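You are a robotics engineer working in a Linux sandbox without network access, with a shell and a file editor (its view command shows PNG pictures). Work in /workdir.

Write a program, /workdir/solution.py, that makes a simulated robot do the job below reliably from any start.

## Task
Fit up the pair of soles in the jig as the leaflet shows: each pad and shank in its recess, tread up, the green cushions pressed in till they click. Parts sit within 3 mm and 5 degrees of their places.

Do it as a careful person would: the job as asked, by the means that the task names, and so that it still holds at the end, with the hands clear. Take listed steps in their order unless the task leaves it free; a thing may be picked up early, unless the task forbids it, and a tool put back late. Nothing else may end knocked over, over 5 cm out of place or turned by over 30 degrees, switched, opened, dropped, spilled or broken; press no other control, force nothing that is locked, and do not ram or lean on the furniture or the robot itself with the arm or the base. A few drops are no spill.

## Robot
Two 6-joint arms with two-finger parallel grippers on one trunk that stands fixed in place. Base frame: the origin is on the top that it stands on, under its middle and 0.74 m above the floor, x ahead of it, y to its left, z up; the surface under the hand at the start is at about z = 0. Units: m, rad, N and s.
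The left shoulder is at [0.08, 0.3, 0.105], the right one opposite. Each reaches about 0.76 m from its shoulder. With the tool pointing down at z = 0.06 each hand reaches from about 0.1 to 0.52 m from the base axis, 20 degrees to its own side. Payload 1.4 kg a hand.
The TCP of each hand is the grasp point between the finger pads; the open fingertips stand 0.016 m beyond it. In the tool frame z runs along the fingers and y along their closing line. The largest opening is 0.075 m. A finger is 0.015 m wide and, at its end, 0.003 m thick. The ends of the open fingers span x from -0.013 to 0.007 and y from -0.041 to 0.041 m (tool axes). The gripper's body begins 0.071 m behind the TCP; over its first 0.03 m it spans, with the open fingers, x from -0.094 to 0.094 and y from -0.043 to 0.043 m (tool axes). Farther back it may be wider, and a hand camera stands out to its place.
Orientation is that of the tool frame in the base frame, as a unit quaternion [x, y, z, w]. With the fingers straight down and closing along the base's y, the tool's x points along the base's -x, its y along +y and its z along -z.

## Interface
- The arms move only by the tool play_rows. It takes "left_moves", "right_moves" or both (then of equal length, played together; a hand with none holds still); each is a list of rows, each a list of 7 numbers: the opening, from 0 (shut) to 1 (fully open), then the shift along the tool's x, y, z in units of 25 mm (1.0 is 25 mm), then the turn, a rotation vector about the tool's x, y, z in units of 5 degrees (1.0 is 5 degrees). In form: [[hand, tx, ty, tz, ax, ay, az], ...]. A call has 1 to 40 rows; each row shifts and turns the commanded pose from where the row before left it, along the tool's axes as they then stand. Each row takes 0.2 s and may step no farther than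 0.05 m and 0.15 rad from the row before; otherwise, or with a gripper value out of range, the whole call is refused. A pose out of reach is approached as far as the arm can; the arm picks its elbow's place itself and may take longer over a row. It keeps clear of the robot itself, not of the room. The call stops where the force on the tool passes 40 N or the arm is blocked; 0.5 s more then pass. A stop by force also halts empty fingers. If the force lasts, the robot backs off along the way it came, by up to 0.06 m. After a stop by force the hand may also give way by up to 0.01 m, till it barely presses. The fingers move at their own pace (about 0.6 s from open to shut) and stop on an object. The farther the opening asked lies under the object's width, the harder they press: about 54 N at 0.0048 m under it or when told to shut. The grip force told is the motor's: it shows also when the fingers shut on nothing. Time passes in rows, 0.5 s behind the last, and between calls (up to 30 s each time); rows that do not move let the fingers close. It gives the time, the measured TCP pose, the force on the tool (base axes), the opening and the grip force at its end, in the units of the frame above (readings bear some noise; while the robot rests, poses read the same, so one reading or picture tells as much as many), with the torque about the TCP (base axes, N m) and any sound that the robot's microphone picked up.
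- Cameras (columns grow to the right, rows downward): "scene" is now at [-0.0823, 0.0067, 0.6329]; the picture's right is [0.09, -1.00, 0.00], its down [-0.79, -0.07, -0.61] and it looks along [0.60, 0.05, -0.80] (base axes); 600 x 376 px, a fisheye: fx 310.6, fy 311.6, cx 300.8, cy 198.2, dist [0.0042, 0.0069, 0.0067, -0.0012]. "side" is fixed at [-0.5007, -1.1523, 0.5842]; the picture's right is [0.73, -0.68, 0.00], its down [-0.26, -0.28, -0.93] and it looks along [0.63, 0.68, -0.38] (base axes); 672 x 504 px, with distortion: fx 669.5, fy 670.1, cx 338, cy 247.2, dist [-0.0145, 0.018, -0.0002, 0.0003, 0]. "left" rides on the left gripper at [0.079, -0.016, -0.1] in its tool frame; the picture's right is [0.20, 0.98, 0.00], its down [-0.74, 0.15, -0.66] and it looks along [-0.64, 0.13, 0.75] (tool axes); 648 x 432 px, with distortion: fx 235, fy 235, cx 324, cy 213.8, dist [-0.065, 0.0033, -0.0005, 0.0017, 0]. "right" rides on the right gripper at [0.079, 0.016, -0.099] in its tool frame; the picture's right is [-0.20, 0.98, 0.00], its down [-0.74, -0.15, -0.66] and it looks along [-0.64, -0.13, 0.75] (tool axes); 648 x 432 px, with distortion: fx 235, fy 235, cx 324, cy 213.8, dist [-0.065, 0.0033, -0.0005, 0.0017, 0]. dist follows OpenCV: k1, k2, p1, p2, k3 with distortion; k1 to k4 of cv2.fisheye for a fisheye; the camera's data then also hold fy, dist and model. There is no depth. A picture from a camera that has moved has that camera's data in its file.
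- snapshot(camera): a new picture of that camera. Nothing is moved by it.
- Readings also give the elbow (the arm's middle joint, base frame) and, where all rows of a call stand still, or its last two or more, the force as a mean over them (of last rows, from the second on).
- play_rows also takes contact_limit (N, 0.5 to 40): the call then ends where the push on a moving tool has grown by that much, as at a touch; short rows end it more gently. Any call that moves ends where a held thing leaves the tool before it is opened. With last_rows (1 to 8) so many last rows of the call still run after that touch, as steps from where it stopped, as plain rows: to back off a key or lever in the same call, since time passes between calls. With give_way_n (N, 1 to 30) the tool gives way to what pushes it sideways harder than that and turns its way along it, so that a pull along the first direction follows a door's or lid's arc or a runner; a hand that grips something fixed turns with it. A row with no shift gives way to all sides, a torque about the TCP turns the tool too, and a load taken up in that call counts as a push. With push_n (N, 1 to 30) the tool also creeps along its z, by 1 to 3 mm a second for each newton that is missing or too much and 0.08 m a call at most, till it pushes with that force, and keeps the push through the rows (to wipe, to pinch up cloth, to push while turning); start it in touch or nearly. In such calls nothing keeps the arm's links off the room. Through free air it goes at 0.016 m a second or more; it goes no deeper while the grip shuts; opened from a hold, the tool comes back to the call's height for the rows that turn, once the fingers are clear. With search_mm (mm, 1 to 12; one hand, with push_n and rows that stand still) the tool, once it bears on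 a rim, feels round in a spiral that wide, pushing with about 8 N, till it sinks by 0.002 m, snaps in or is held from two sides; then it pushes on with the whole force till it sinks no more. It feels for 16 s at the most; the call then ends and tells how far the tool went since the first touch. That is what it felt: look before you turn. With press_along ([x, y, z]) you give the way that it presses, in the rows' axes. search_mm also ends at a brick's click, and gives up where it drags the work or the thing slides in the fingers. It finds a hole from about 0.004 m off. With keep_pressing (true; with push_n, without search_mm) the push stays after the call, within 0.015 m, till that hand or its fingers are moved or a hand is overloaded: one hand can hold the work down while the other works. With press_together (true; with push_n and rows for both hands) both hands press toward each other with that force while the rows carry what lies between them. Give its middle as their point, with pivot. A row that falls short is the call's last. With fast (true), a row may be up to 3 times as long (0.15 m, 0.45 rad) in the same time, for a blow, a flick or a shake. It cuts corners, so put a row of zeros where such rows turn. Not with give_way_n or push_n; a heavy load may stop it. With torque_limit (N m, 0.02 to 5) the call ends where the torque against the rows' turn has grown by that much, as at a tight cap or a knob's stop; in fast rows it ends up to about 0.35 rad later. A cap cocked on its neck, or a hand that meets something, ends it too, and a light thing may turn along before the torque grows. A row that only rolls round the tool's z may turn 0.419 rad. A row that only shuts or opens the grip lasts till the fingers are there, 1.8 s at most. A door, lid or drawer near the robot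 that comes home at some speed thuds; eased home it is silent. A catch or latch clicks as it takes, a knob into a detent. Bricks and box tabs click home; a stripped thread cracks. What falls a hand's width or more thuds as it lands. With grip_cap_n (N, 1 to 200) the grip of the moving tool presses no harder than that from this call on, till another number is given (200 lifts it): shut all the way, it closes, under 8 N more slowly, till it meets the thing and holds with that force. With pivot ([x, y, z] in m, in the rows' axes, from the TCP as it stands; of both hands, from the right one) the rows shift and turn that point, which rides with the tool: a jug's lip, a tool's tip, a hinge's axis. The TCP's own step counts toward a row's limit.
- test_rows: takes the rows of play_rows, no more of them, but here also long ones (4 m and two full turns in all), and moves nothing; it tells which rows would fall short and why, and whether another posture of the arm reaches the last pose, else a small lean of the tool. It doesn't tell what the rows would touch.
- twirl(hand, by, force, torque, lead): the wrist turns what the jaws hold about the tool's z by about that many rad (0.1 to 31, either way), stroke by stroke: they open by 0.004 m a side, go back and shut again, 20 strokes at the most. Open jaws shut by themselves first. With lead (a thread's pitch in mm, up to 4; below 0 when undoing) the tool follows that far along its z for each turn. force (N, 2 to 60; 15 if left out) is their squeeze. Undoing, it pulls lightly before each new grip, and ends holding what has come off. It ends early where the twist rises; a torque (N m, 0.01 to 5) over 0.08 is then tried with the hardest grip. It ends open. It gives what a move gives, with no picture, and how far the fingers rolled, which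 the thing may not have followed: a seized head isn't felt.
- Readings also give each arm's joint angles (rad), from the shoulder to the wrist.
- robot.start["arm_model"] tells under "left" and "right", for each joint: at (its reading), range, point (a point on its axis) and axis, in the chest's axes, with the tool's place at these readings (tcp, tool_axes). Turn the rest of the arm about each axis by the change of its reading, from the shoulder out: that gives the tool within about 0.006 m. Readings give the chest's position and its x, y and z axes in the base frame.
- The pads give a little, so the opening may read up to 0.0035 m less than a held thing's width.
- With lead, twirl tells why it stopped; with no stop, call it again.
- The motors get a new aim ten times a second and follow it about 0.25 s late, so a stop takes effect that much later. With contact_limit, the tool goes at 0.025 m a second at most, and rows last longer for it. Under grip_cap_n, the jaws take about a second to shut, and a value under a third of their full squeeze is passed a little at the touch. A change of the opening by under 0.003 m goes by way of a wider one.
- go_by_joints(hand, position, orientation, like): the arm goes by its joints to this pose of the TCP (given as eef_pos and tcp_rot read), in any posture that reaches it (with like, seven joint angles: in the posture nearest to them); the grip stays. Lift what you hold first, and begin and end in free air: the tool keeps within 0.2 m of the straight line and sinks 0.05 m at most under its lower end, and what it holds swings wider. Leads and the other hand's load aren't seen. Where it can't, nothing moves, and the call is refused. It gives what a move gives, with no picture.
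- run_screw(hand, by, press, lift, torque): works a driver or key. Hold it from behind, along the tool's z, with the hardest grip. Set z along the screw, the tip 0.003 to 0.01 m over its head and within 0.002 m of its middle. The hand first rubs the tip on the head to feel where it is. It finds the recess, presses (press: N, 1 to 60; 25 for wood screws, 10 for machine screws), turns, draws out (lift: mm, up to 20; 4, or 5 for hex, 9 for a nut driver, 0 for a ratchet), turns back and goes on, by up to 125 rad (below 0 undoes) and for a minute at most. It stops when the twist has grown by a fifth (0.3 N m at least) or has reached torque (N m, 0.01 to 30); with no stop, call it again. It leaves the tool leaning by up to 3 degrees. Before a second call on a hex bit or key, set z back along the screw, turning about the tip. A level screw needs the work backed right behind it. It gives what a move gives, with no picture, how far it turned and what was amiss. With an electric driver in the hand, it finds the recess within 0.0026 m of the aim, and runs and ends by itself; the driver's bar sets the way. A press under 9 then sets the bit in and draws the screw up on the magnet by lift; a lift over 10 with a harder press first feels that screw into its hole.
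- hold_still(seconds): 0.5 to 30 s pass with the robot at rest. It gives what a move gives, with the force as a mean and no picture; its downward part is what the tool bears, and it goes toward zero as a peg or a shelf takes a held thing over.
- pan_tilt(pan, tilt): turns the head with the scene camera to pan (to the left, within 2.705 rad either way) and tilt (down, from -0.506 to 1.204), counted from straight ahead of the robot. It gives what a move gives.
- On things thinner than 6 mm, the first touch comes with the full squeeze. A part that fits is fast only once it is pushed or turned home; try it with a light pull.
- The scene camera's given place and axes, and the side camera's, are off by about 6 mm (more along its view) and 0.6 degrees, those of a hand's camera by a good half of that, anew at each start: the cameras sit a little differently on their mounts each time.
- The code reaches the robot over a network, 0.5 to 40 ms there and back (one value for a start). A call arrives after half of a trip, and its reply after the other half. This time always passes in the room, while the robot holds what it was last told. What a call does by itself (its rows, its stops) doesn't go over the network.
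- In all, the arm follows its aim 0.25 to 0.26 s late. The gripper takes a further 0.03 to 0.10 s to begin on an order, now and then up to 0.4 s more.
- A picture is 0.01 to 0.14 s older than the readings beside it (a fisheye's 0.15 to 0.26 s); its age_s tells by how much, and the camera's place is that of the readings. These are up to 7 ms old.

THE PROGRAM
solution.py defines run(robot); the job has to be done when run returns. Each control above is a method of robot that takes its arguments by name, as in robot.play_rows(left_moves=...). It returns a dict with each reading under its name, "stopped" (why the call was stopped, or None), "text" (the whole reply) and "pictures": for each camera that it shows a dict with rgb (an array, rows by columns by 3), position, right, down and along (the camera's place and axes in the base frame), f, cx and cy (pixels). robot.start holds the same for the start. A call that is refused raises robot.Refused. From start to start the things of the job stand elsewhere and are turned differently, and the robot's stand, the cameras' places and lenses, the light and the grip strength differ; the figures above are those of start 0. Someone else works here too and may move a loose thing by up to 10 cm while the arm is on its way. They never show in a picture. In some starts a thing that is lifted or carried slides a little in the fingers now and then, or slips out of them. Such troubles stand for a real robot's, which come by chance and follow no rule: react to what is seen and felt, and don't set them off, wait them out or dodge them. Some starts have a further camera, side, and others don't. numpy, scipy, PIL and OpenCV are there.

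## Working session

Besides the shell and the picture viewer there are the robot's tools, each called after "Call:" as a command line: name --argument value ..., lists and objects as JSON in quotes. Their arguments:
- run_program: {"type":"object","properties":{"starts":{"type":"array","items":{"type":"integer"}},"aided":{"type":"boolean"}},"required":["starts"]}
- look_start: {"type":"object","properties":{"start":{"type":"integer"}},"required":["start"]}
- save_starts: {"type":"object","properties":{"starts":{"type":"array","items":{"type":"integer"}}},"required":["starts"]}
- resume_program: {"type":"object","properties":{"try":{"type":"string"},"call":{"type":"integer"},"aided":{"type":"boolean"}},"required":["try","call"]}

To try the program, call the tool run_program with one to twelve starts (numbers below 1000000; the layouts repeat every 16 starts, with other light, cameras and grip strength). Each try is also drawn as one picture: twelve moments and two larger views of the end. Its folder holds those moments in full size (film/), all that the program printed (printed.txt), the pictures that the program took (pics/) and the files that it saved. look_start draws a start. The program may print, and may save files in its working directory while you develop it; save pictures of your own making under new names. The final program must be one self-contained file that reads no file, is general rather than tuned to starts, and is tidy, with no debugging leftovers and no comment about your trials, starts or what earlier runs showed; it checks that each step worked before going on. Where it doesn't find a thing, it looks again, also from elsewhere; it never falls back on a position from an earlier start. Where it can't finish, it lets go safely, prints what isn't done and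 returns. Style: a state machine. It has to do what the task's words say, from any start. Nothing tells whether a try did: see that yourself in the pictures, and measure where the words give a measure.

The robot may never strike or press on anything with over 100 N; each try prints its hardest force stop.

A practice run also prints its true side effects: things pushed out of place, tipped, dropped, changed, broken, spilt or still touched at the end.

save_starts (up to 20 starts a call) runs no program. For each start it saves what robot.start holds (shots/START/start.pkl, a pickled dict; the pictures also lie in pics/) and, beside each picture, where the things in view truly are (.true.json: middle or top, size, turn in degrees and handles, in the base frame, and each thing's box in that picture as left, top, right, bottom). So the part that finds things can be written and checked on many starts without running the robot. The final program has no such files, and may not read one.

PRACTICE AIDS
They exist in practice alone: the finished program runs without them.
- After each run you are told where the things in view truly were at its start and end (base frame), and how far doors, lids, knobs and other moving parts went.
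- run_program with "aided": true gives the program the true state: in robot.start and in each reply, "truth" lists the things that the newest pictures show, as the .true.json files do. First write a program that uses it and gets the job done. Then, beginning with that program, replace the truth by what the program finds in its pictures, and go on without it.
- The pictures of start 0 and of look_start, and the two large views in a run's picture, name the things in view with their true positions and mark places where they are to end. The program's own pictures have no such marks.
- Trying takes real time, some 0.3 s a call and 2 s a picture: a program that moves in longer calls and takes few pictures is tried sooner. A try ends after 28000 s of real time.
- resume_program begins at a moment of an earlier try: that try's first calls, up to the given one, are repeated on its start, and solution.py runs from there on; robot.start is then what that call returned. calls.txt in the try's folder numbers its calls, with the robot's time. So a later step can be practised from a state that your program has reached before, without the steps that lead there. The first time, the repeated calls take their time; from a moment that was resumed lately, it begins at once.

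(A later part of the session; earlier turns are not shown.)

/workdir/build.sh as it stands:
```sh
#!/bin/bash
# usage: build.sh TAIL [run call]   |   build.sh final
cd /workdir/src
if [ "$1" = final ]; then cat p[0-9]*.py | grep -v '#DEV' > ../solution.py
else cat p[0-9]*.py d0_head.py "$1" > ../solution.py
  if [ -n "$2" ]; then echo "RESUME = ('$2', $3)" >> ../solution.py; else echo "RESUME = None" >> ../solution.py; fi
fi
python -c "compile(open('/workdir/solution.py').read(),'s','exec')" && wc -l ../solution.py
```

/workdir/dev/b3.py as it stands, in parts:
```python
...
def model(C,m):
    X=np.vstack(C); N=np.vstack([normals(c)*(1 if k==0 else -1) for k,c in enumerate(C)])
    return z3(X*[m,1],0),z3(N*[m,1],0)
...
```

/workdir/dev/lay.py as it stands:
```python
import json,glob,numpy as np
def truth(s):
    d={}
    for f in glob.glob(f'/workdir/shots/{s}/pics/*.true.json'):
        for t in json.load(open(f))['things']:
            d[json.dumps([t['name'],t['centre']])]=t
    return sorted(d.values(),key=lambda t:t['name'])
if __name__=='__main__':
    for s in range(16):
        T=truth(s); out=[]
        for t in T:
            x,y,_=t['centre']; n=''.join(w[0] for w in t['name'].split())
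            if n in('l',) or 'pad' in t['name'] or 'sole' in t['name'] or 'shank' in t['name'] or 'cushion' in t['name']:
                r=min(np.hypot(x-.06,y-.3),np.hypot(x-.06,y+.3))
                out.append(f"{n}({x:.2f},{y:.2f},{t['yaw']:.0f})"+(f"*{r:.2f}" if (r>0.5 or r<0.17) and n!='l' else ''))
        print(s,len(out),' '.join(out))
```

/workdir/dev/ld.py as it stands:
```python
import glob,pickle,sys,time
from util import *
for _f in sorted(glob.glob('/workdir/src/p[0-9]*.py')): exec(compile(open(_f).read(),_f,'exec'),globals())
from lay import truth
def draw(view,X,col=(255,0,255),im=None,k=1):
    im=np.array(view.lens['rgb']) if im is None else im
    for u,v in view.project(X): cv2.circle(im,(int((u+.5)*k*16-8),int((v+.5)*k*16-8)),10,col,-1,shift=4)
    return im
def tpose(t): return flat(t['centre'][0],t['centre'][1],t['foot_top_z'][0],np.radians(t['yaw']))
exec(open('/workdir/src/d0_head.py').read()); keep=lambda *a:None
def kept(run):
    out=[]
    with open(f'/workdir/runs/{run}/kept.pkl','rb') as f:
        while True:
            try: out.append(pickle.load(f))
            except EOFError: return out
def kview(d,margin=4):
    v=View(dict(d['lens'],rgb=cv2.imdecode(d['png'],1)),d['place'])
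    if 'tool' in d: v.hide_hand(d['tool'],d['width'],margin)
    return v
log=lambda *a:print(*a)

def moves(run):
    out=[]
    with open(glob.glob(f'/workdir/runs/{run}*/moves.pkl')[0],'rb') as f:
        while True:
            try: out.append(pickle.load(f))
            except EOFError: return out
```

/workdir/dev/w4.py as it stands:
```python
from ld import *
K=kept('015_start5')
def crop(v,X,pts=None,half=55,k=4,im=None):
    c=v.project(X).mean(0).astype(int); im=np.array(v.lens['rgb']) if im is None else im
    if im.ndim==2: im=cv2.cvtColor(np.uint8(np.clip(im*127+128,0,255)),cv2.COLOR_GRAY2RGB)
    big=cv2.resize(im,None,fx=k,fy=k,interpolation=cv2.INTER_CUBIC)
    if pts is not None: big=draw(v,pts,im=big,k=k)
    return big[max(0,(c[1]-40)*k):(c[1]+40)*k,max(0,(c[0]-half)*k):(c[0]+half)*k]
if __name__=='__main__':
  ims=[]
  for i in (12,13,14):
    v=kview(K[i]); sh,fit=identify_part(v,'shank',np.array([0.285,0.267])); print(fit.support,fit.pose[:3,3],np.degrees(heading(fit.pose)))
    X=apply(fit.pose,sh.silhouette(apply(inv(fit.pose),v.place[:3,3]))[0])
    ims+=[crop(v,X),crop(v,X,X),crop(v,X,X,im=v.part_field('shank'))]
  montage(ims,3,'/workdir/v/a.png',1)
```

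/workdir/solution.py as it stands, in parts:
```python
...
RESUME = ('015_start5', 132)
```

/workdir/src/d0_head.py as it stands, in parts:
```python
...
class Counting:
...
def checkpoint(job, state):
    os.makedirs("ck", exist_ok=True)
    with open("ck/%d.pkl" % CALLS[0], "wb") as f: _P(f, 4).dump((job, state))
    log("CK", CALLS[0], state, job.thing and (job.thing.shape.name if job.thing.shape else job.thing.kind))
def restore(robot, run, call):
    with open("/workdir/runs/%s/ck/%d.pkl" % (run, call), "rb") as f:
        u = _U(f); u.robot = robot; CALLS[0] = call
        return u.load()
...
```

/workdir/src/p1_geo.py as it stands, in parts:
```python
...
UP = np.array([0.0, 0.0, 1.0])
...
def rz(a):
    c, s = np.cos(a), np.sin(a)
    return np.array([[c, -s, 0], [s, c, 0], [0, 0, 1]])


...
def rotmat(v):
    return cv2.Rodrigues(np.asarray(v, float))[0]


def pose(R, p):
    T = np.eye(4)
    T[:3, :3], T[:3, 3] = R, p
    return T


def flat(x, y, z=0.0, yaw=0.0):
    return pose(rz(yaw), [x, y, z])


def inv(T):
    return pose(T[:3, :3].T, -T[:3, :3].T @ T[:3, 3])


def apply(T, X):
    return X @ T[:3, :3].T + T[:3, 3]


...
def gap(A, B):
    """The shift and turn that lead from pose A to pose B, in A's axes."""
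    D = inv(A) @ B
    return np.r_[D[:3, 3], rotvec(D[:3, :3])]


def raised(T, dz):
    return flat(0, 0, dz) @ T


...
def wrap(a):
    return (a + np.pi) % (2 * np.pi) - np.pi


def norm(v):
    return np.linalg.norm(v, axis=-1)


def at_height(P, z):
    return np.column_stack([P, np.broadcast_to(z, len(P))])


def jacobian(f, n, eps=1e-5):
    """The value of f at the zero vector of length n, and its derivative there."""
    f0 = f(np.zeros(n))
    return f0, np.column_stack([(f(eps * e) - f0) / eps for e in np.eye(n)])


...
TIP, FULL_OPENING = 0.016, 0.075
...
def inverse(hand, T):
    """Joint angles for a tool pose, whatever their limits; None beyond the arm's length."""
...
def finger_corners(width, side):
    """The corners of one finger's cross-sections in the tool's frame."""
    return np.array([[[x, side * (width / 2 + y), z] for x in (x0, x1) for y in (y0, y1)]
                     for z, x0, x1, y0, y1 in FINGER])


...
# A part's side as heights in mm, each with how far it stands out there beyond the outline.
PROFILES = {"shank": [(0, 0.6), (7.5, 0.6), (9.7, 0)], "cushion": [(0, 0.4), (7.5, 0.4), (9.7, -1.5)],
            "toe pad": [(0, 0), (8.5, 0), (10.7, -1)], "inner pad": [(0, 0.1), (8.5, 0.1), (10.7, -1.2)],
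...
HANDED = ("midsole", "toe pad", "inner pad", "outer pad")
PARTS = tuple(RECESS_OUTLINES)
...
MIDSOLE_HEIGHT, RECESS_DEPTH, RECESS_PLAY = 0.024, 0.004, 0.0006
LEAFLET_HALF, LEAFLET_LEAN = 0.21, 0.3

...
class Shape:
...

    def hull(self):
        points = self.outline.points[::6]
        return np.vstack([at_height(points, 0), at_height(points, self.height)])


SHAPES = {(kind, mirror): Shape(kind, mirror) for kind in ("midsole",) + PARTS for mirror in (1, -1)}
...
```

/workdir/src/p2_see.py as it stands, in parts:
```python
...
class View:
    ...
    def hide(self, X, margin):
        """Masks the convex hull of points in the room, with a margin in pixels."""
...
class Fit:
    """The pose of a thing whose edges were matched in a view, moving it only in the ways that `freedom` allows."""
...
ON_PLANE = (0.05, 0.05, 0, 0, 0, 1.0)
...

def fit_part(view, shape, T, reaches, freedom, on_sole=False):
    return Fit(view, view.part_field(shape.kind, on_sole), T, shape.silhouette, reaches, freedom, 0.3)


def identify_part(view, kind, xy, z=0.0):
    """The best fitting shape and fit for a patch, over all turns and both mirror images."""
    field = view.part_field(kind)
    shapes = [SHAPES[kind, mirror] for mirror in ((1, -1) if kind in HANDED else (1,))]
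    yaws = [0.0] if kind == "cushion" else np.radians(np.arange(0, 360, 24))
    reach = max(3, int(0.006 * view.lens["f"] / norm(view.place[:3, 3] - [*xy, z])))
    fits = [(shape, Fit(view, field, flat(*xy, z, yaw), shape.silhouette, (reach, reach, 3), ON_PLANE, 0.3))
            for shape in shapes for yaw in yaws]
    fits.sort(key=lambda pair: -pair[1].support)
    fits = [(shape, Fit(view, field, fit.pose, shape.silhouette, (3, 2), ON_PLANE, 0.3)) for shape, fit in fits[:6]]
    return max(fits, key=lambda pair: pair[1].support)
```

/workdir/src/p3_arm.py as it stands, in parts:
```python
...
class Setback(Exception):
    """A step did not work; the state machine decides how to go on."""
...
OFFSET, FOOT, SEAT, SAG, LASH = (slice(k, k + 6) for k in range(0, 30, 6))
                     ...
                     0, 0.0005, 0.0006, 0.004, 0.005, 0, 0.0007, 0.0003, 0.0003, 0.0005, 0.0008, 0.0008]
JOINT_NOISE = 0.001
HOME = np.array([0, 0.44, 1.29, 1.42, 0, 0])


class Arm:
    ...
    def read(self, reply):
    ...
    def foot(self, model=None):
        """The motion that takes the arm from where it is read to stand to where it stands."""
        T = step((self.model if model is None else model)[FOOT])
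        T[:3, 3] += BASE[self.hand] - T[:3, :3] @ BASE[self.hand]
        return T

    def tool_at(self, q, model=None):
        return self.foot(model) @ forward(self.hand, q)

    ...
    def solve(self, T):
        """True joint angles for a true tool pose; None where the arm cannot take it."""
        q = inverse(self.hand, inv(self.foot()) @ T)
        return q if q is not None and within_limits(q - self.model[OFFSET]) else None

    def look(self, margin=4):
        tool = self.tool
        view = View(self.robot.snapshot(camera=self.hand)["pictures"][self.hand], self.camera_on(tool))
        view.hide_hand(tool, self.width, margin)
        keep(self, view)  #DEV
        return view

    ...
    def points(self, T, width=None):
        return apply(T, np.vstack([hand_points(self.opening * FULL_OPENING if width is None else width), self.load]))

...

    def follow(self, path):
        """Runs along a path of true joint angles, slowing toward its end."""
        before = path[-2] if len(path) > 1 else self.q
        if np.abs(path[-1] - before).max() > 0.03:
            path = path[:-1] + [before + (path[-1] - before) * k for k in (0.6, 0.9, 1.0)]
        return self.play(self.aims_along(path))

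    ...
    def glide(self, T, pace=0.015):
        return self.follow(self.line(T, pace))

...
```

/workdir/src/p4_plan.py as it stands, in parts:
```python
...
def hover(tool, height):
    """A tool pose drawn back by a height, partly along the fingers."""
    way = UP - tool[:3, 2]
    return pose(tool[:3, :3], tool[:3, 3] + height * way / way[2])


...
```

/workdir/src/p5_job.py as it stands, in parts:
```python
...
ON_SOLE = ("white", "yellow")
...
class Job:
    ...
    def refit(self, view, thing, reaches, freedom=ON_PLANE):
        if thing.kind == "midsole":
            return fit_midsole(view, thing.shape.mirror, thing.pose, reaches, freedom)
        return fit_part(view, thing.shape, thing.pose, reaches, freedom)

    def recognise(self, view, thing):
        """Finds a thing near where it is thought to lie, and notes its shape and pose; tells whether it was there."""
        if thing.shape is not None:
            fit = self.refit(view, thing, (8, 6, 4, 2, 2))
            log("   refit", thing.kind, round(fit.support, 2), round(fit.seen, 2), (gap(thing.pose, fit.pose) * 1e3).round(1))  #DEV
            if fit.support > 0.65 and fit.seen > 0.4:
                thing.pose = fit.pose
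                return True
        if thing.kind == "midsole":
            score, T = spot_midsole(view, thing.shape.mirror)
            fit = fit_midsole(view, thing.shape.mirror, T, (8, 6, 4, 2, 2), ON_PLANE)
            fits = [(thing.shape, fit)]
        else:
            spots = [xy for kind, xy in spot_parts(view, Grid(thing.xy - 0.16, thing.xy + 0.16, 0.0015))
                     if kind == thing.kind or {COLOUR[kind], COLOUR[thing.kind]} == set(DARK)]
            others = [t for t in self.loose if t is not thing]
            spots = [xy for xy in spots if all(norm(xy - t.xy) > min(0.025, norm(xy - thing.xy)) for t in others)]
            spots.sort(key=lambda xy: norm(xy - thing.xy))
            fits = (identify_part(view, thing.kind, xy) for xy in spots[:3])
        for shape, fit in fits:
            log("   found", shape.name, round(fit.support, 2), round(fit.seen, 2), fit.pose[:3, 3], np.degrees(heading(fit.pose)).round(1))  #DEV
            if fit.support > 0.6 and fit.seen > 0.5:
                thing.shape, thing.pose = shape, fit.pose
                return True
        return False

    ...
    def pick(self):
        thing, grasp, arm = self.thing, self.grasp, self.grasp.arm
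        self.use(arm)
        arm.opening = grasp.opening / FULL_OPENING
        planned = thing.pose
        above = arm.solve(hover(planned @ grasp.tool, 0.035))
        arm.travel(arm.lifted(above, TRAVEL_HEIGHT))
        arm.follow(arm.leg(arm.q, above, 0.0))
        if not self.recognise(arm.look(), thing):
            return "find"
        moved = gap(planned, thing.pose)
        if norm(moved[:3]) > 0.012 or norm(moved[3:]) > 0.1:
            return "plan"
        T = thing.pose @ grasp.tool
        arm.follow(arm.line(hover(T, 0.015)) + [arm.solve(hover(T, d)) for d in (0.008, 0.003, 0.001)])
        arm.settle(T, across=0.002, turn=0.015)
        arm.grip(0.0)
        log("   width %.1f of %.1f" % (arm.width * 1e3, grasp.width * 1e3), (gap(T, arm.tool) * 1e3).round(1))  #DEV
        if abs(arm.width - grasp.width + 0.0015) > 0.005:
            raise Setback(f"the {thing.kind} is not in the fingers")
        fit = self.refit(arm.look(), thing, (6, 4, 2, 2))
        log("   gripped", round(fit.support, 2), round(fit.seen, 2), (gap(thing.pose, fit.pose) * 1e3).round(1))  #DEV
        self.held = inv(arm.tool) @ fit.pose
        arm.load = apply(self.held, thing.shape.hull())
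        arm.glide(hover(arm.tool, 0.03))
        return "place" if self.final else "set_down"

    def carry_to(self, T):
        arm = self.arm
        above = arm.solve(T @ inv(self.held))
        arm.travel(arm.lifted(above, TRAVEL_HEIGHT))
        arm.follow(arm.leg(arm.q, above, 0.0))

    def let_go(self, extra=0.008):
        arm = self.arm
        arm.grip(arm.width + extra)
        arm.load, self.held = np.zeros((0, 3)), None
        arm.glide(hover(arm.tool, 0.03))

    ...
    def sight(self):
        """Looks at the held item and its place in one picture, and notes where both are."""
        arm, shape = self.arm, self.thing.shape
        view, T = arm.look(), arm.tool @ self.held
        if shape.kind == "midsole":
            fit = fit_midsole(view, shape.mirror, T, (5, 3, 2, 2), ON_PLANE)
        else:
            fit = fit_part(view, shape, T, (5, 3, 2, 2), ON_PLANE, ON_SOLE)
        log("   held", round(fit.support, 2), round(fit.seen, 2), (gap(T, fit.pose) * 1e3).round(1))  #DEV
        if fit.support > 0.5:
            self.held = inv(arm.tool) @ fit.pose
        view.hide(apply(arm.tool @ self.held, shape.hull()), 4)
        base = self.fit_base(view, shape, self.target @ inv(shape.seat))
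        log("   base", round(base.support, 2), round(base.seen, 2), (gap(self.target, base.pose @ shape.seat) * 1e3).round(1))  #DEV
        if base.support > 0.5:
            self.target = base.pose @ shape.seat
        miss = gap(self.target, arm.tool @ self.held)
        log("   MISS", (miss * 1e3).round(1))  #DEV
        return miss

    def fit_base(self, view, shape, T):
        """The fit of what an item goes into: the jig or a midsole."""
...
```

View /workdir/v/a.png

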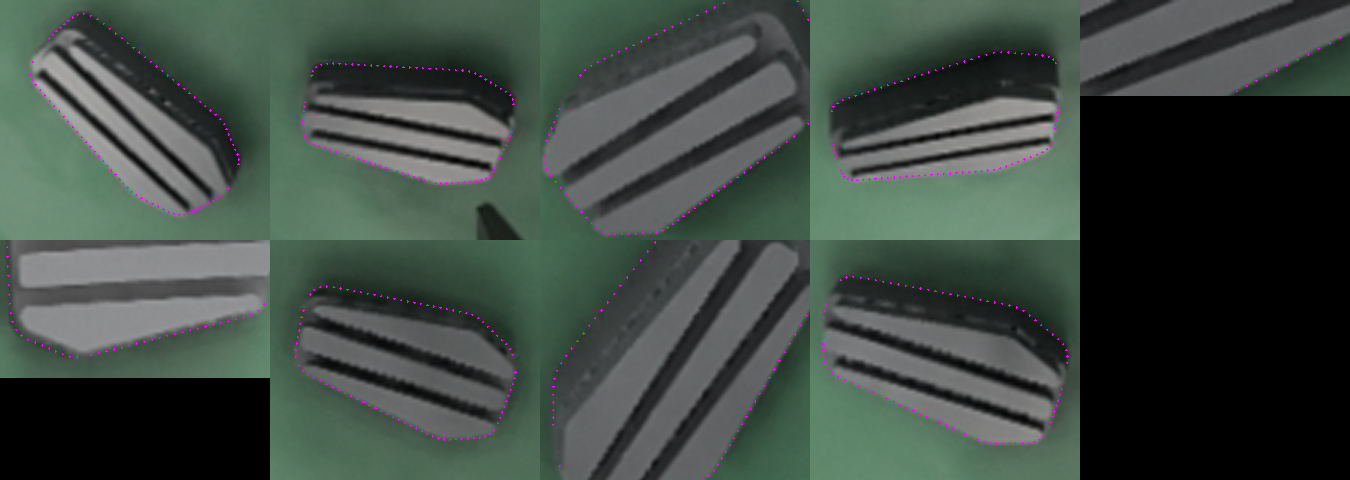

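```bash
cd /workdir; python - <<'E'
p='/workdir/src/p1_geo.py'; s=open(p).read()
s=s.replace('"shank": [(0, 0.6), (7.5, 0.6), (9.7, 0)]','"shank": [(0, 0), (7.5, 0), (9.7, -0.8)]')
s=s.replace('''    def hull(self):''','''    def leaning(self, lead, tilt, forward, depth, side=0.0, twist=0.0):
        """The part's pose in its seat's frame when it leans toward a bearing, with its lowest corner at a depth."""
        ahead, across = rz(lead)[:, 0], rz(lead)[:, 1]
        corner = np.array([*self.outline.points[np.argmax(self.outline.points @ ahead[:2])], 0])
        R = rz(twist) @ rotmat(tilt * across)
        return pose(R, corner + forward * ahead + side * across + (RECESS_DEPTH - depth) * UP - R @ corner)

    def leeway(self, lead):
        """How far off its aim the part may be for its lowest corner to dip into the recess."""
        X = apply(self.leaning(lead, LEAN, -BACK_OFF, 0.002), at_height(self.outline.points, 0))
        return min(cv2.pointPolygonTest(np.float32(self.recess * 1000), tuple(x * 1000), True) / 1000
                   for x in X[X[:, 2] < RECESS_DEPTH, :2])

    def hull(self):''')
s=s.replace('LEAFLET_HALF, LEAFLET_LEAN','LEAN, BACK_OFF = 0.24, 0.004\nLEAFLET_HALF, LEAFLET_LEAN')
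open(p,'w').write(s)
p='/workdir/src/p3_arm.py'; s=open(p).read()
s=s.replace('''    def follow(self, path):''','''    def pushing(self, T, force):
        """The joint angles to aim at for the tool to stay at a pose while it pushes with a force."""
        q = self.solve(T)
        if q is None:
            raise Setback(f"a pose is out of the {self.hand} arm's reach")
        J = jacobian(lambda d: apply(self.tool_at(q + d), TIP * UP), 6)[1]
        return q + J.T @ force / JOINT_STIFFNESS

    def follow(self, path):''')
s=s.replace("JOINT_NOISE = 0.001\n","JOINT_NOISE = 0.001\nJOINT_STIFFNESS = np.array([130, 130, 130, 10, 10, 10])\n")
open(p,'w').write(s)
p='/workdir/src/p5_job.py'; s=open(p).read()
s=s.replace("ON_PLANE, ON_SOLE)","ON_PLANE, True)")
s=s.replace("""                thing.shape, thing.pose = shape, fit.pose
""","""                thing.shape, thing.pose = shape if thing.kind in HANDED else thing.shape or shape, fit.pose
""")
s=s.replace("""        return fit_part(view, thing.shape, thing.pose, reaches, freedom)""","""        return fit_part(view, thing.shape, thing.pose, reaches, freedom)""")
s=s.replace("""        fit = self.refit(arm.look(), thing, (6, 4, 2, 2))
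        log("   gripped", round(fit.support, 2), round(fit.seen, 2), (gap(thing.pose, fit.pose) * 1e3).round(1))  #DEV
        self.held = inv(arm.tool) @ fit.pose
        arm.load = apply(self.held, thing.shape.hull())
        arm.glide(hover(arm.tool, 0.03))
""","""        self.held = inv(arm.tool) @ thing.pose
        arm.load = apply(self.held, thing.shape.hull())
        arm.glide(hover(arm.tool, 0.03))
        thing.pose = arm.tool @ self.held
        fit = self.refit(arm.look(), thing, (7, 5, 3, 2, 2))
        log("   gripped", round(fit.support, 2), round(fit.seen, 2), (gap(thing.pose, fit.pose) * 1e3).round(1), (gap(inv(grasp.tool), inv(arm.tool) @ fit.pose) * 1e3).round(1))  #DEV
        self.held = inv(arm.tool) @ fit.pose
""")
open(p,'w').write(s)
p='/workdir/src/p2_see.py'; s=open(p).read()
s=s.replace("""def fit_part(view, shape, T, reaches, freedom, on_sole=False):
""","""def fit_part(view, shape, T, reaches, freedom, on_sole=False):
    freedom = np.array(freedom) * [1, 1, 1, 1, 1, shape.kind != "cushion"]
""")
s=s.replace("""    fits = [(shape, Fit(view, field, flat(*xy, z, yaw), shape.silhouette, (reach, reach, 3), ON_PLANE, 0.3))""","""    fits = [(shape, Fit(view, field, flat(*xy, z, yaw), shape.silhouette, (reach, reach, 3), ON_PLANE, 0.3))""")
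open(p,'w').write(s)
E
cd dev; cat > w7.py <<'E'
from w4 import *
for i in (12,13,14):
    print(fit_part(kview(K[i]),SHAPES['shank',1],flat(0.286,0.268,0,1.42),(7,5,3,2,2),ON_PLANE).support)
for k in PARTS: print(k,[round(SHAPES[k,1].leeway(a)*1e3,1) for a in np.radians(np.arange(0,360,15))])
E
python w7.py
cat > ../src/e7.py <<'E'
def tru(kind, xy):
    T = [t for t in TRUTH.get("last", []) if kind.split()[-1] in t["name"]]
    if not T: return None
    t = min(T, key=lambda t: norm(np.array(t["centre"][:2]) - xy)); return t["centre"], t["yaw"], t["tilt"], t["foot_top_z"]
def insert(self, lead, error):
    arm, shape = self.arm, self.thing.shape
    target = self.target @ error
    ahead = target[:3, :3] @ rz(lead)[:, 0]
    def q(tilt, forward, depth, side=0, twist=0, push=0, press=0):
        T = target @ shape.leaning(lead, tilt * LEAN, forward / 1e3, depth / 1e3, side / 1e3, np.radians(twist)) @ inv(self.held)
        return arm.pushing(T, push * ahead - press * UP)
    arm.follow([q(0.5, -4, -9), q(1, -4, -7), q(1, -4, -4), q(1, -4, -2), q(1, -4, -1)])
    e0 = gap(target @ shape.leaning(lead, LEAN, -0.004, -0.001), arm.tool @ self.held)
    arm.follow([q(1, -4, 1), q(1, -4, 3), q(1, -4, 4), q(1, -4, 4, press=0.5), q(1, -2, 4, press=0.5), q(1, 0, 4, 0, 0, 0.5, 0.5), q(1, 1, 4, 0, 0, 1.5, 0.5),
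                q(1, 1, 4, 2, 0, 2.5, 0.5), q(1, 1, 4, -2, 0, 2.5, 0.5), q(1, 1, 4, 0, 0, 2.5, 0.5),
                q(0.75, 1, 4, 0, 0, 2.5, 0.8), q(0.5, 1, 4, 0, 0, 2.5, 1), q(0.3, 1, 4, 0, 1.5, 2.5, 1), q(0.2, 1, 4, 0, -1.5, 2.5, 1.5), q(0.1, 1, 4, 0, 1.5, 2.5, 2),
                q(0, 1, 4, 0, -1.5, 2.5, 2.5), q(0, 1, 4, 0, 0, 2.5, 2.5), q(0, 0, 4, 0, 0, 0, 2.5)])
    return e0
def base_only(self):
    arm, shape = self.arm, self.thing.shape
    view = arm.look(); view.hide(apply(arm.tool @ self.held, shape.hull()), 4)
    base = self.fit_base(view, shape, self.target @ inv(shape.seat))
    if base.support > 0.5: self.target = base.pose @ shape.seat
    return base.support, gap(self.target, arm.tool @ self.held)
def place(self):
    arm, thing, shape = self.arm, self.thing, self.thing.shape
    rng = np.random.default_rng(len(self.seated))
    self.carry_to(raised(self.target, 0.016))
    leads = []
    for a in np.radians(np.arange(0, 360, 15)):
        T = shape.leaning(a, LEAN, -BACK_OFF, 0.004) @ inv(self.held)
        tips = min(apply(T, finger_corners(arm.width, s)[0])[:, 2].min() for s in (-1, 1))
        if tips > 0.0045 and arm.solve(self.target @ T) is not None and arm.solve(raised(self.target @ T, 0.012)) is not None: leads.append(a)
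    leads.sort(key=lambda a: -round(shape.leeway(a), 4))
    pick = []
    for a in leads:
        if all(abs(wrap(a - b)) > 0.7 for b in pick): pick.append(a)
    for k in range(6):
        s, miss = base_only(self)
        lead = pick[k % min(3, len(pick))]; a = rng.uniform(0, 6.28); size = 0.0 if k == 0 else 1.0
        err = np.array([1.5 * np.cos(a), 1.5 * np.sin(a), rng.choice([-1.5, 1.5])]) * size
        e0 = insert(self, lead, flat(err[0] / 1e3, err[1] / 1e3, 0, np.radians(err[2])))
        s, miss = base_only(self)
        log("TRIAL", shape.name, round(np.degrees(lead)), round(shape.leeway(lead) * 1e3, 1), err.round(1), (e0[:3] * 1e3).round(1), "->", round(s, 2), (miss * 1e3).round(1), tru(thing.kind, self.target[:2, 3])[2:])
        if k < 5: arm.glide(raised(self.target, 0.016) @ inv(self.held), 0.005)
    thing.pose = self.target
    self.let_go(); self.loose.remove(thing); self.seated[shape.kind, shape.mirror] = thing
    arm.look(); log("AFTER", tru(thing.kind, self.target[:2, 3]))
    return "next"
Job.place = place
def run(robot):
    robot = Counting(robot)
    job, state = restore(robot, *RESUME)
    for xy in [(0.286, 0.268), (0.294, 0.395), (0.481, 0.432), (0.442, 0.272), (0.367, 0.243), (0.429, -0.519)]:
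        job.thing = min(job.loose, key=lambda t: norm(t.xy - xy)); state = "find"
        try:
            while state not in ("next", "fetch"):
                checkpoint(job, state); TAG[0] = state
                state = getattr(job, state)()
        except Setback as e:
            log("SETBACK", e)
            if job.held is not None: job.let_go()
E
cd ..; ./build.sh e7.py 015_start5 113
```

```text
0.9690293291290711
0.9477762919893592
0.9332068584685885
shank [0.7, 1.6, 2.5, 2.8, 1.7, 1.1, 2.0, 1.1, 1.8, 2.8, 2.5, 1.6, 0.7, 1.5, 2.3, 1.6, -0.4, 0.3, 1.2, 0.2, -0.2, 1.6, 2.3, 1.5]
cushion [2.0, 1.9, 1.9, 2.0, 1.9, 1.8, 1.9, 2.0, 1.9, 1.9, 2.0, 1.9, 1.8, 1.9, 2.0, 1.9, 1.9, 2.0, 1.9, 1.8, 1.9, 2.0, 1.9, 1.9]
toe pad [-0.3, -1.2, -2.0, -0.2, 2.9, 2.7, 3.0, 3.3, 3.0, -0.9, -0.5, 0.5, 1.5, 2.4, 2.3, 1.5, 0.7, -1.7, -1.0, -0.2, 0.8, 1.7, 1.7, 0.7]
inner pad [-0.3, 2.4, 3.2, 3.3, 2.5, -0.2, 0.8, 1.8, 2.5, 2.5, 1.6, 0.7, -0.3, 0.9, 3.2, 3.6, 1.0, -0.4, 0.6, 1.6, 2.5, 2.6, 1.7, 0.7]
outer pad [-0.0, 2.4, 3.2, 3.4, 1.7, -0.4, 0.6, 1.6, 2.5, 2.6, 1.7, 0.7, -0.3, 2.4, 3.2, 3.3, 1.2, 0.3, 0.9, 2.3, 3.1, 2.6, 1.7, 0.7]
heel pad [0.6, 1.6, 2.5, 2.5, 1.9, 1.0, 0.2, 1.0, 1.8, 2.7, 2.5, 1.6, 0.6, -0.4, -0.1, 3.3, 3.1, 3.2, 3.3, 3.1, 3.0, 3.3, -0.3, -0.4]
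1555 ../solution.py
```

Call:
resume_program --try "015_start5" --call 113 --aided true

```text
start 5: the program crashed; ended at 279 s after 14 calls; force stops 0; side effects: shank right is still touched; picture: runs/018_start5/film.png
truly, at the start (base frame, m): right midsole middle [0.37, 0.124, 0.012], turned -88.0 degrees; heel pad middle [0.25, -0.371, 0.006], turned -45.0 degrees; shank middle [0.286, 0.268, 0.005], turned 80.0 degrees; right outer pad middle [0.404, -0.423, 0.006], turned -93.0 degrees; right inner pad middle [0.367, 0.243, 0.006], turned 9.0 degrees; right toe pad middle [0.172, 0.248, 0.006], turned -113.0 degrees; left midsole middle [0.37, -0.264, 0.012], turned -92.0 degrees; heel pad middle [0.481, 0.432, 0.006], turned 84.0 degrees; shank middle [0.202, -0.452, 0.005], turned 75.0 degrees; left outer pad middle [0.442, 0.272, 0.006], turned 62.0 degrees; left inner pad middle [0.526, -0.422, 0.006], turned 44.0 degrees; left toe pad middle [0.429, -0.519, 0.006], turned -23.0 degrees; heel cushion middle [0.294, 0.395, 0.005], turned 78.0 degrees; heel cushion middle [0.361, -0.353, 0.005], turned -47.0 degrees; leaflet middle [0.66, -0.107, 0.133], turned -91.0 degrees
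truly, at the end (base frame, m): right midsole middle [0.37, -0.015, 0.022], turned -90.0 degrees; heel pad middle [0.25, -0.371, 0.006], turned -45.0 degrees; shank middle [0.359, -0.01, 0.052], turned -91.0 degrees; right outer pad middle [0.404, -0.423, 0.006], turned -93.0 degrees; right inner pad middle [0.367, 0.243, 0.006], turned 9.0 degrees; right toe pad middle [0.172, 0.248, 0.006], turned -113.0 degrees; left midsole middle [0.37, -0.127, 0.022], turned -90.0 degrees; heel pad middle [0.481, 0.432, 0.006], turned 84.0 degrees; shank middle [0.202, -0.452, 0.005], turned 75.0 degrees; left outer pad middle [0.442, 0.272, 0.006], turned 62.0 degrees; left inner pad middle [0.526, -0.422, 0.006], turned 44.0 degrees; left toe pad middle [0.429, -0.519, 0.006], turned -23.0 degrees; heel cushion middle [0.294, 0.395, 0.005], turned 78.0 degrees; heel cushion middle [0.361, -0.353, 0.005], turned -47.0 degrees; leaflet middle [0.66, -0.107, 0.133], turned -91.0 degrees
Traceback (most recent call last):
  File "solution.py", line 1551, in run
    state = getattr(job, state)()
  File "solution.py", line 1532, in place
    lead = pick[k % min(3, len(pick))]; a = rng.uniform(0, 6.28); size = 0.0 if k == 0 else 1.0
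                ~~^~~~~~~~~~~~~~~~~~~
ZeroDivisionError: integer modulo by zero
```

```bash
cd /workdir; grep -E "TRIAL|AFTER|SETBACK|!!|plan .*\(|gripped|width" runs/018*/log.txt | cut -c1-200; tail -5 runs/018*/printed.txt
```

```text
[ 257.6] plan right shank ('left', np.float64(0.0), True, array([ 0.3577, -0.009 ]))
[ 268.3]    width 46.6 of 48.0 [ 0.4 -0.8  0.3  2.9 -1.   3.3]
[ 269.9]    gripped 0.98 0.7 [ 0.5 -1.2  0.   0.  -0.   0.4] [ 0.9 -0.4  0.3  2.9  1.   3.7]
    state = getattr(job, state)()
  File "solution.py", line 1532, in place
    lead = pick[k % min(3, len(pick))]; a = rng.uniform(0, 6.28); size = 0.0 if k == 0 else 1.0
                ~~^~~~~~~~~~~~~~~~~~~
ZeroDivisionError: integer modulo by zero
```

```bash
cd /workdir/dev; ls ../runs/018_start5/ck; cat >> ld.py <<'E'
def ck(run,call):
    import glob
    return restore(None,glob.glob(f'/workdir/runs/{run}*')[0].split('/')[-1],call)
E
cat > w8.py <<'E'
from ld import *
import os
job,st=ck('018',max(int(f[:-4]) for f in os.listdir('/workdir/runs/018_start5/ck')))
arm=job.arm; shape=job.thing.shape; print(st,arm.model[OFFSET],arm.solve(job.target@inv(job.held)))
for a in np.radians(np.arange(0,360,15)):
    T=shape.leaning(a,LEAN,-BACK_OFF,0.004)@inv(job.held)
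    tips=min(apply(T,finger_corners(arm.width,s)[0])[:,2].min() for s in (-1,1))
    q=inverse(arm.hand,inv(arm.foot())@job.target@T)
    print(round(np.degrees(a)),round(tips*1e3,1),round(shape.leeway(a)*1e3,1),None if q is None else (q-arm.model[OFFSET]).round(2))
E
python w8.py
```

```text
113.pkl
115.pkl
123.pkl
place [-0.0048  0.0016 -0.0062  0.0415  0.0357 -0.0562] [-0.8743  0.7691  1.0729  1.3123 -0.0075  0.7016]
0 6.0 0.7 [-0.92  1.07  0.58  1.66  0.1   0.69]
15 5.0 1.6 [-0.9   1.21  0.3   1.83  0.05  0.71]
30 4.3 2.5 None
45 3.8 2.8 None
60 3.3 1.5 None
75 2.8 1.1 [-0.82  1.18  0.33  1.82 -0.17  0.82]
90 2.5 1.9 [-0.8   1.03  0.6   1.65 -0.22  0.84]
105 2.4 1.1 [-0.79  0.93  0.77  1.53 -0.25  0.85]
120 2.4 1.0 [-0.78  0.84  0.93  1.41 -0.27  0.85]
135 2.5 2.8 [-0.78  0.76  1.07  1.29 -0.28  0.85]
150 2.8 2.5 [-0.78  0.68  1.19  1.18 -0.27  0.84]
165 3.4 1.6 [-0.79  0.62  1.3   1.08 -0.25  0.82]
180 4.3 0.8 [-0.81  0.57  1.38  0.99 -0.21  0.81]
195 2.8 1.5 [-0.83  0.53  1.44  0.93 -0.15  0.79]
210 2.6 2.2 [-0.85  0.51  1.48  0.9  -0.09  0.77]
225 2.5 1.3 [-0.88  0.51  1.48  0.89 -0.02  0.75]
240 2.5 0.2 [-0.9   0.52  1.46  0.91  0.05  0.73]
255 2.6 0.2 [-0.93  0.56  1.42  0.95  0.1   0.71]
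270 2.9 1.2 [-0.94  0.6   1.35  1.02  0.15  0.7 ]
285 3.1 0.3 [-0.95  0.66  1.26  1.11  0.18  0.68]
300 3.4 -0.2 [-0.96  0.73  1.15  1.21  0.19  0.67]
315 3.8 0.7 [-0.96  0.81  1.03  1.32  0.19  0.67]
330 4.2 2.0 [-0.95  0.89  0.9   1.43  0.17  0.67]
345 4.6 1.4 [-0.94  0.98  0.75  1.54  0.14  0.68]
```

```bash
cd /workdir; python - <<'E'
p='/workdir/src/e7.py'; s=open(p).read()
s=s.replace("if tips > 0.0045 and arm.solve","if tips > 0.002 and arm.solve")
s=s.replace("arm.solve(raised(self.target @ T, 0.012)) is not None","arm.solve(raised(self.target @ T, 0.012)) is not None and arm.solve(self.target @ flat(*(0.006 * rz(a)[:2, 0])) @ T) is not None")
open(p,'w').write(s)
E
./build.sh e7.py 015_start5 113
```

```text
1555 ../solution.py
```

Call:
resume_program --try "015_start5" --call 113 --aided true

```text
start 5: the program ran to its end; ended at 753 s after 318 calls; force stops 0; side effects: none; picture: runs/019_start5/film.png
truly, at the start (base frame, m): right midsole middle [0.37, 0.124, 0.012], turned -88.0 degrees; heel pad middle [0.25, -0.371, 0.006], turned -45.0 degrees; shank middle [0.286, 0.268, 0.005], turned 80.0 degrees; right outer pad middle [0.404, -0.423, 0.006], turned -93.0 degrees; right inner pad middle [0.367, 0.243, 0.006], turned 9.0 degrees; right toe pad middle [0.172, 0.248, 0.006], turned -113.0 degrees; left midsole middle [0.37, -0.264, 0.012], turned -92.0 degrees; heel pad middle [0.481, 0.432, 0.006], turned 84.0 degrees; shank middle [0.202, -0.452, 0.005], turned 75.0 degrees; left outer pad middle [0.442, 0.272, 0.006], turned 62.0 degrees; left inner pad middle [0.526, -0.422, 0.006], turned 44.0 degrees; left toe pad middle [0.429, -0.519, 0.006], turned -23.0 degrees; heel cushion middle [0.294, 0.395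, 0.005], turned 78.0 degrees; heel cushion middle [0.361, -0.353, 0.005], turned -47.0 degrees; leaflet middle [0.66, -0.107, 0.133], turned -91.0 degrees
truly, at the end (base frame, m): right midsole middle [0.37, -0.014, 0.022], turned -89.0 degrees; heel pad middle [0.25, -0.371, 0.006], turned -45.0 degrees; shank middle [0.357, -0.008, 0.035], turned -91.0 degrees; right outer pad middle [0.404, -0.423, 0.006], turned -93.0 degrees; right inner pad middle [0.424, -0.031, 0.039], turned -93.0 degrees; right toe pad middle [0.172, 0.248, 0.006], turned -113.0 degrees; left midsole middle [0.37, -0.126, 0.022], turned -90.0 degrees; heel pad middle [0.262, -0.017, 0.039], turned -91.0 degrees; shank middle [0.202, -0.452, 0.005], turned 75.0 degrees; left outer pad middle [0.408, -0.155, 0.04], turned -92.0 degrees; left inner pad middle [0.526, -0.422, 0.006], turned 44.0 degrees; left toe pad middle [0.471, -0.125, 0.037], turned -89.0 degrees; heel cushion middle [0.305, -0.01, 0.038], turned 21.0 degrees; heel cushion middle [0.361, -0.353, 0.005], turned -47.0 degrees; leaflet middle [0.66, -0.107, 0.133], turned -91.0 degrees
```

```bash
cd /workdir; grep -E "TRIAL|AFTER|SETBACK|!!|plan .*\(|gripped|width" runs/019*/log.txt | cut -c1-200; tail -5 runs/019*/printed.txt
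```

```text
[ 257.6] plan right shank ('left', np.float64(0.0), True, array([ 0.3577, -0.009 ]))
[ 268.9]    width 46.8 of 48.0 [ 0.7 -0.1  0.6  3.2  0.1  3.7]
[ 270.4]    gripped 0.98 0.69 [ 0.4 -0.5  0.  -0.   0.   0.1] [ 1.1 -0.3  0.6  3.2 -0.1  3.8]
[ 285.8] TRIAL right shank 135 2.8 [-0.  0. -0.] [-0.5  2.3 -1. ] -> 0.94 [-6.7  8.1  4.1 24.5 22.5  3.8] (2, [0.033, 0.045])
[ 293.6] TRIAL right shank 210 2.2 [ 0.6 -1.4 -1.5] [-8.8 -6.6 -0.3] -> 0.95 [ -7.6  -6.6   4.2 -25.5  29.  -16.7] (2, [0.033, 0.045])
[ 301.7] TRIAL right shank 330 2.0 [ 1.3  0.8 -1.5] [1.8 1.5 4.6] -> 0.94 [ -0.1   0.5   2.1  -0.5  -4.5 -32.1] (0, [0.032, 0.042])
[ 309.4] TRIAL right shank 135 2.8 [-0.2 -1.5  1.5] [-0.2  2.7  0.9] -> 0.94 [-4.5  4.4  4.1 21.8 17.8 31. ] (2, [0.034, 0.045])
[ 317.2] TRIAL right shank 210 2.2 [0.6 1.4 1.5] [-7.4 -4.6 -0.1] -> 0.94 [ -8.9  -3.9   4.2 -24.7  33.7  37.4] (3, [0.033, 0.046])
[ 324.9] TRIAL right shank 330 2.0 [-0.2  1.5 -1.5] [3.9 2.  3.8] -> 0.95 [ -0.    0.9   2.5  -5.   -3.4 -35.2] (1, [0.032, 0.043])
[ 327.8] AFTER ([0.358, -0.009, 0.035], -92.0, 0, [0.03, 0.04])
[ 332.5] plan right cushion ('left', np.float64(0.0), True, array([ 0.3106, -0.013 ]))
[ 340.5]    width 28.5 of 30.0 [-0.8 -0.9  0.8 -0.4 -2.6  3.7]
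[ 342.0]    gripped 0.67 0.62 [ 1.  -0.9  0.   0.  -0.  -0. ] [-0.2 -1.2  0.8 -2.5  0.9  3.7]
[ 355.3] TRIAL right cushion 105 2.0 [ 0.  0. -0.] [ 1.4  6.3 -1.8] -> 0.9 [0.6 0.8 2.1 2.1 4.8 6.4] (0, [0.032, 0.042])
[ 362.9] TRIAL right cushion 210 2.0 [ 0.5 -1.4 -1.5] [-9.1 -6.   0.4] -> 0.94 [ -6.4  -5.6   4.  -21.   23.5 -24.2] (2, [0.033, 0.045])
[ 370.6] TRIAL right cushion 270 2.0 [-1.3 -0.7 -1.5] [-1.9 -6.  -1.3] -> 0.94 [ -2.7  -5.2   4.1 -12.5  10.3 -22.2] (1, [0.033, 0.044])
[ 378.3] TRIAL right cushion 105 2.0 [-1.4  0.6 -1.5] [1.3 6.9 0.2] -> 0.94 [ -0.1   4.5   4.1  24.2  -9.8 -25.9] (1, [0.033, 0.044])
[ 386.0] TRIAL right cushion 210 2.0 [-1.5  0.2 -1.5] [-5.6 -2.7  0.2] -> 0.95 [ -7.8  -2.8   4.2 -17.7  23.1 -18.4] (2, [0.033, 0.045])
[ 393.5] TRIAL right cushion 270 2.0 [-0.1 -1.5 -1.5] [-2.9 -7.   0.2] -> 0.95 [ -2.5  -6.1   4.1 -17.9  11.6 -23.9] (2, [0.033, 0.044])
[ 396.1] AFTER ([0.305, -0.009, 0.038], 21.0, 14, [0.028, 0.048])
[ 400.4] plan right heel pad ('left', np.float64(0.0), True, array([ 0.2644, -0.013 ]))
[ 409.0]    width 35.0 of 36.4 [-0.8  0.8  0.1 -6.1 -6.8  3. ]
[ 410.6]    gripped 0.87 0.66 [-0.5  0.3  0.  -0.   0.  -0.7] [-1.3 -0.6  0.1 -6.1  6.8  2.3]
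[ 428.7] TRIAL right heel pad 225 3.4 [ 0. -0.  0.] [-6.3 -3.2 -1.5] -> 0.95 [-0.6 -0.3  1.5 -2.8 15.4  3.2] (1, [0.031, 0.043])
[ 436.4] TRIAL right heel pad 270 3.4 [ 1.5 -0.2  1.5] [-2.6 -3.9 -1.2] -> 0.97 [ 0.3 -0.6  1.6 -4.3 12.3 19.5] (1, [0.031, 0.043])
[ 444.2] TRIAL right heel pad 315 3.3 [ 1.3  0.7 -1.5] [ 3.4 -0.3 -1.4] -> 0.96 [ 1.3  2.   4.4  0.4 -7.1 -8.8] (1, [0.033, 0.045])
[ 451.8] TRIAL right heel pad 225 3.4 [-1.1  1.1  1.5] [-8.6 -5.1 -0.6] -> 0.95 [-6.6 -1.9  4.  -1.7 31.4 25.9] (2, [0.033, 0.046])
[ 459.5] TRIAL right heel pad 270 3.4 [ 0.5 -1.4  1.5] [-3.1 -5.6 -0.5] -> 0.95 [-2.2 -4.2  4.7 -8.5 15.5 23.4] (1, [0.034, 0.046])
[ 467.1] TRIAL right heel pad 315 3.3 [ 1.  -1.1 -1.5] [ 6.2 -2.7  0.2] -> 0.96 [  4.7  -2.9   4.6  -4.5 -20.  -20. ] (1, [0.033, 0.046])
[ 469.7] AFTER ([0.26, -0.017, 0.039], -91.0, 5, [0.03, 0.047])
[ 473.6] plan left outer pad ('left', np.float64(0.0), False, array([0.3, 0.1]))
[ 481.8]    width 32.2 of 33.6 [-1.4  0.5 -0.1 -7.4 -1.2 -8. ]
[ 483.3]    gripped 0.8 0.63 [  0.2   0.2   0.    0.    0.  -11.7] [ -0.5   1.6  -0.1   1.2   7.4 -19.8]
[ 495.6] plan left outer pad ('right', np.float64(0.0), True, array([ 0.4171, -0.1521]))
[ 512.7]    width 32.6 of 33.6 [ -1.3  -0.1   0.5   2.5 -12.3  -8.3]
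[ 514.2]    gripped 0.63 0.54 [-0.3  0.6  0.   0.   0.  10. ] [ -0.4  -0.9   0.5 -12.3   2.5   1.8]
[ 529.3] TRIAL left outer pad 45 3.4 [ 0. -0. -0.] [ 0.8  2.4 -3.6] -> 0.97 [0.1 0.5 1.5 6.2 4.  4.6] (0, [0.032, 0.043])
[ 536.8] TRIAL left outer pad 225 3.3 [-1.5 -0.1  1.5] [ 0.  -1.  -3.7] -> 0.96 [-0.8  0.4  1.5  0.2  1.2 24.6] (0, [0.032, 0.043])
[ 544.4] TRIAL left outer pad 300 3.1 [-0.3  1.5  1.5] [  2.5 -11.1  -0.5] -> 0.97 [  0.9  -6.6   3.2 -30.5   4.6  17.8] (2, [0.033, 0.045])
[ 552.1] TRIAL left outer pad 45 3.4 [-1.1  1.  -1.5] [ 0.8  2.7 -2.8] -> 0.96 [ -0.6   0.8   1.6  13.2  -0.7 -20.6] (1, [0.032, 0.043])
[ 559.8] TRIAL left outer pad 225 3.3 [-1.3  0.8 -1.5] [-2.9 -5.3 -0.3] -> 0.97 [ -3.9  -4.3   3.8 -10.7   8.  -14.3] (1, [0.034, 0.046])
[ 567.4] TRIAL left outer pad 300 3.1 [ 1.4  0.5 -1.5] [  3.3 -11.4  -0.1] -> 0.94 [  3.6  -8.2   4.1 -32.4   1.7 -34. ] (2, [0.034, 0.047])
[ 570.0] AFTER ([0.409, -0.153, 0.04], -92.0, 0, [0.034, 0.045])
[ 579.7] plan right inner pad ('left', np.float64(-20.0), True, array([ 0.428 , -0.0394]))
[ 588.3]    width 43.6 of 44.8 [-0.4 -0.1  0.4  2.2 -1.7  3.3]
[ 589.9]    gripped 0.82 0.67 [  0.   -0.5   0.    0.   -0.  -15.5] [ -0.5  -0.5   0.3   0.5   1.8 -11.6]
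[ 603.1] TRIAL right inner pad 315 3.6 [-0. -0.  0.] [ 1.1 -0.  -2.5] -> 0.9 [ 0.2  1.9  3.1 10.7 -1.2  0.9] (1, [0.033, 0.045])
[ 610.7] TRIAL right inner pad 135 3.3 [-1.   1.1 -1.5] [-0.6  2.9  5.8] -> 0.91 [ -0.3  -0.5   2.5   9.8   5.5 -33.6] (1, [0.032, 0.044])
[ 618.4] TRIAL right inner pad 225 2.6 [-1.1  1.1 -1.5] [ -8.8 -10.5  -0.3] -> 0.92 [ -7.1  -5.6   3.9 -23.9  19.5 -19.7] (2, [0.033, 0.046])
[ 625.9] TRIAL right inner pad 315 3.6 [-1.  -1.1  1.5] [ 2.2 -1.2 -0.4] -> 0.91 [ -0.4   1.9   3.4   8.8 -14.2  42. ] (1, [0.033, 0.045])
[ 634.0] TRIAL right inner pad 135 3.3 [-0.7 -1.3  1.5] [-1.   3.9  5.6] -> 0.91 [-0.1 -0.1  1.8  5.4  2.2 21.1] (0, [0.032, 0.043])
[ 641.8] TRIAL right inner pad 225 2.6 [-0.6 -1.4 -1.5] [-9.6 -9.5 -0.6] -> 0.92 [ -5.9  -6.1   3.9 -24.1  20.1 -22.5] (2, [0.033, 0.046])
[ 644.4] AFTER ([0.424, -0.031, 0.039], -93.0, 8, [0.03, 0.048])
[ 654.5] plan left toe pad ('right', np.float64(0.0), False, array([ 0.46, -0.3 ]))
[ 666.2]    width 32.9 of 34.1 [-0.1 -0.8  0.2  5.9  4.8 -3.7]
[ 667.7]    gripped 0.87 0.66 [-0.9 -0.7 -0.   0.  -0.   8.3] [-0.8  0.2  0.2  4.6 -6.   4.6]
[ 687.3] plan left toe pad ('right', np.float64(0.0), True, array([ 0.4734, -0.1261]))
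[ 698.0]    width 33.3 of 34.1 [-1.6  0.7  0.9 -9.8 -6.8 -3.9]
[ 699.5]    gripped 0.8 0.63 [ 0.  -0.9  0.  -0.  -0.  12.3] [ 1.9 -0.5  0.9  7.8 -8.9  8.4]
[ 711.4] TRIAL left toe pad 210 2.3 [-0. -0.  0.] [-2.1  0.3 -1.2] -> 0.71 [-0.7  0.4  2.  -1.8 -1.4 -2.1] (1, [0.032, 0.044])
[ 719.2] TRIAL left toe pad 315 1.7 [ 0.2 -1.5  1.5] [ 3.3 -7.5 -0.9] -> 0.77 [  2.8  -6.6   3.3 -20.   -0.9  29. ] (2, [0.033, 0.046])
[ 727.3] TRIAL left toe pad 0 -0.3 [ 0.2  1.5 -1.5] [ 1.3  0.3 -2.1] -> 0.73 [  0.6   0.4   1.8   7.3  -9.  -29.3] (1, [0.032, 0.044])
[ 735.0] TRIAL left toe pad 210 2.3 [ 1.  -1.1 -1.5] [ 0.1 -0.7 -1.7] -> 0.74 [ -1.2  -1.3   3.    9.5  -2.  -29.8] (0, [0.034, 0.045])
[ 742.7] TRIAL left toe pad 315 1.7 [ 1.5  0.  -1.5] [ 3.9 -8.4 -2.3] -> 0.74 [  5.1  -6.5   3.3 -27.1  -0.7 -26.6] (3, [0.033, 0.046])
[ 750.6] TRIAL left toe pad 0 -0.3 [ 0.4 -1.4  1.5] [ 1.1 -0.3 -2.7] -> 0.72 [-0.4 -1.9  3.4  5.   0.3 34.4] (1, [0.034, 0.046])
[ 753.2] AFTER ([0.471, -0.125, 0.037], -89.0, 7, [0.028, 0.047])
```

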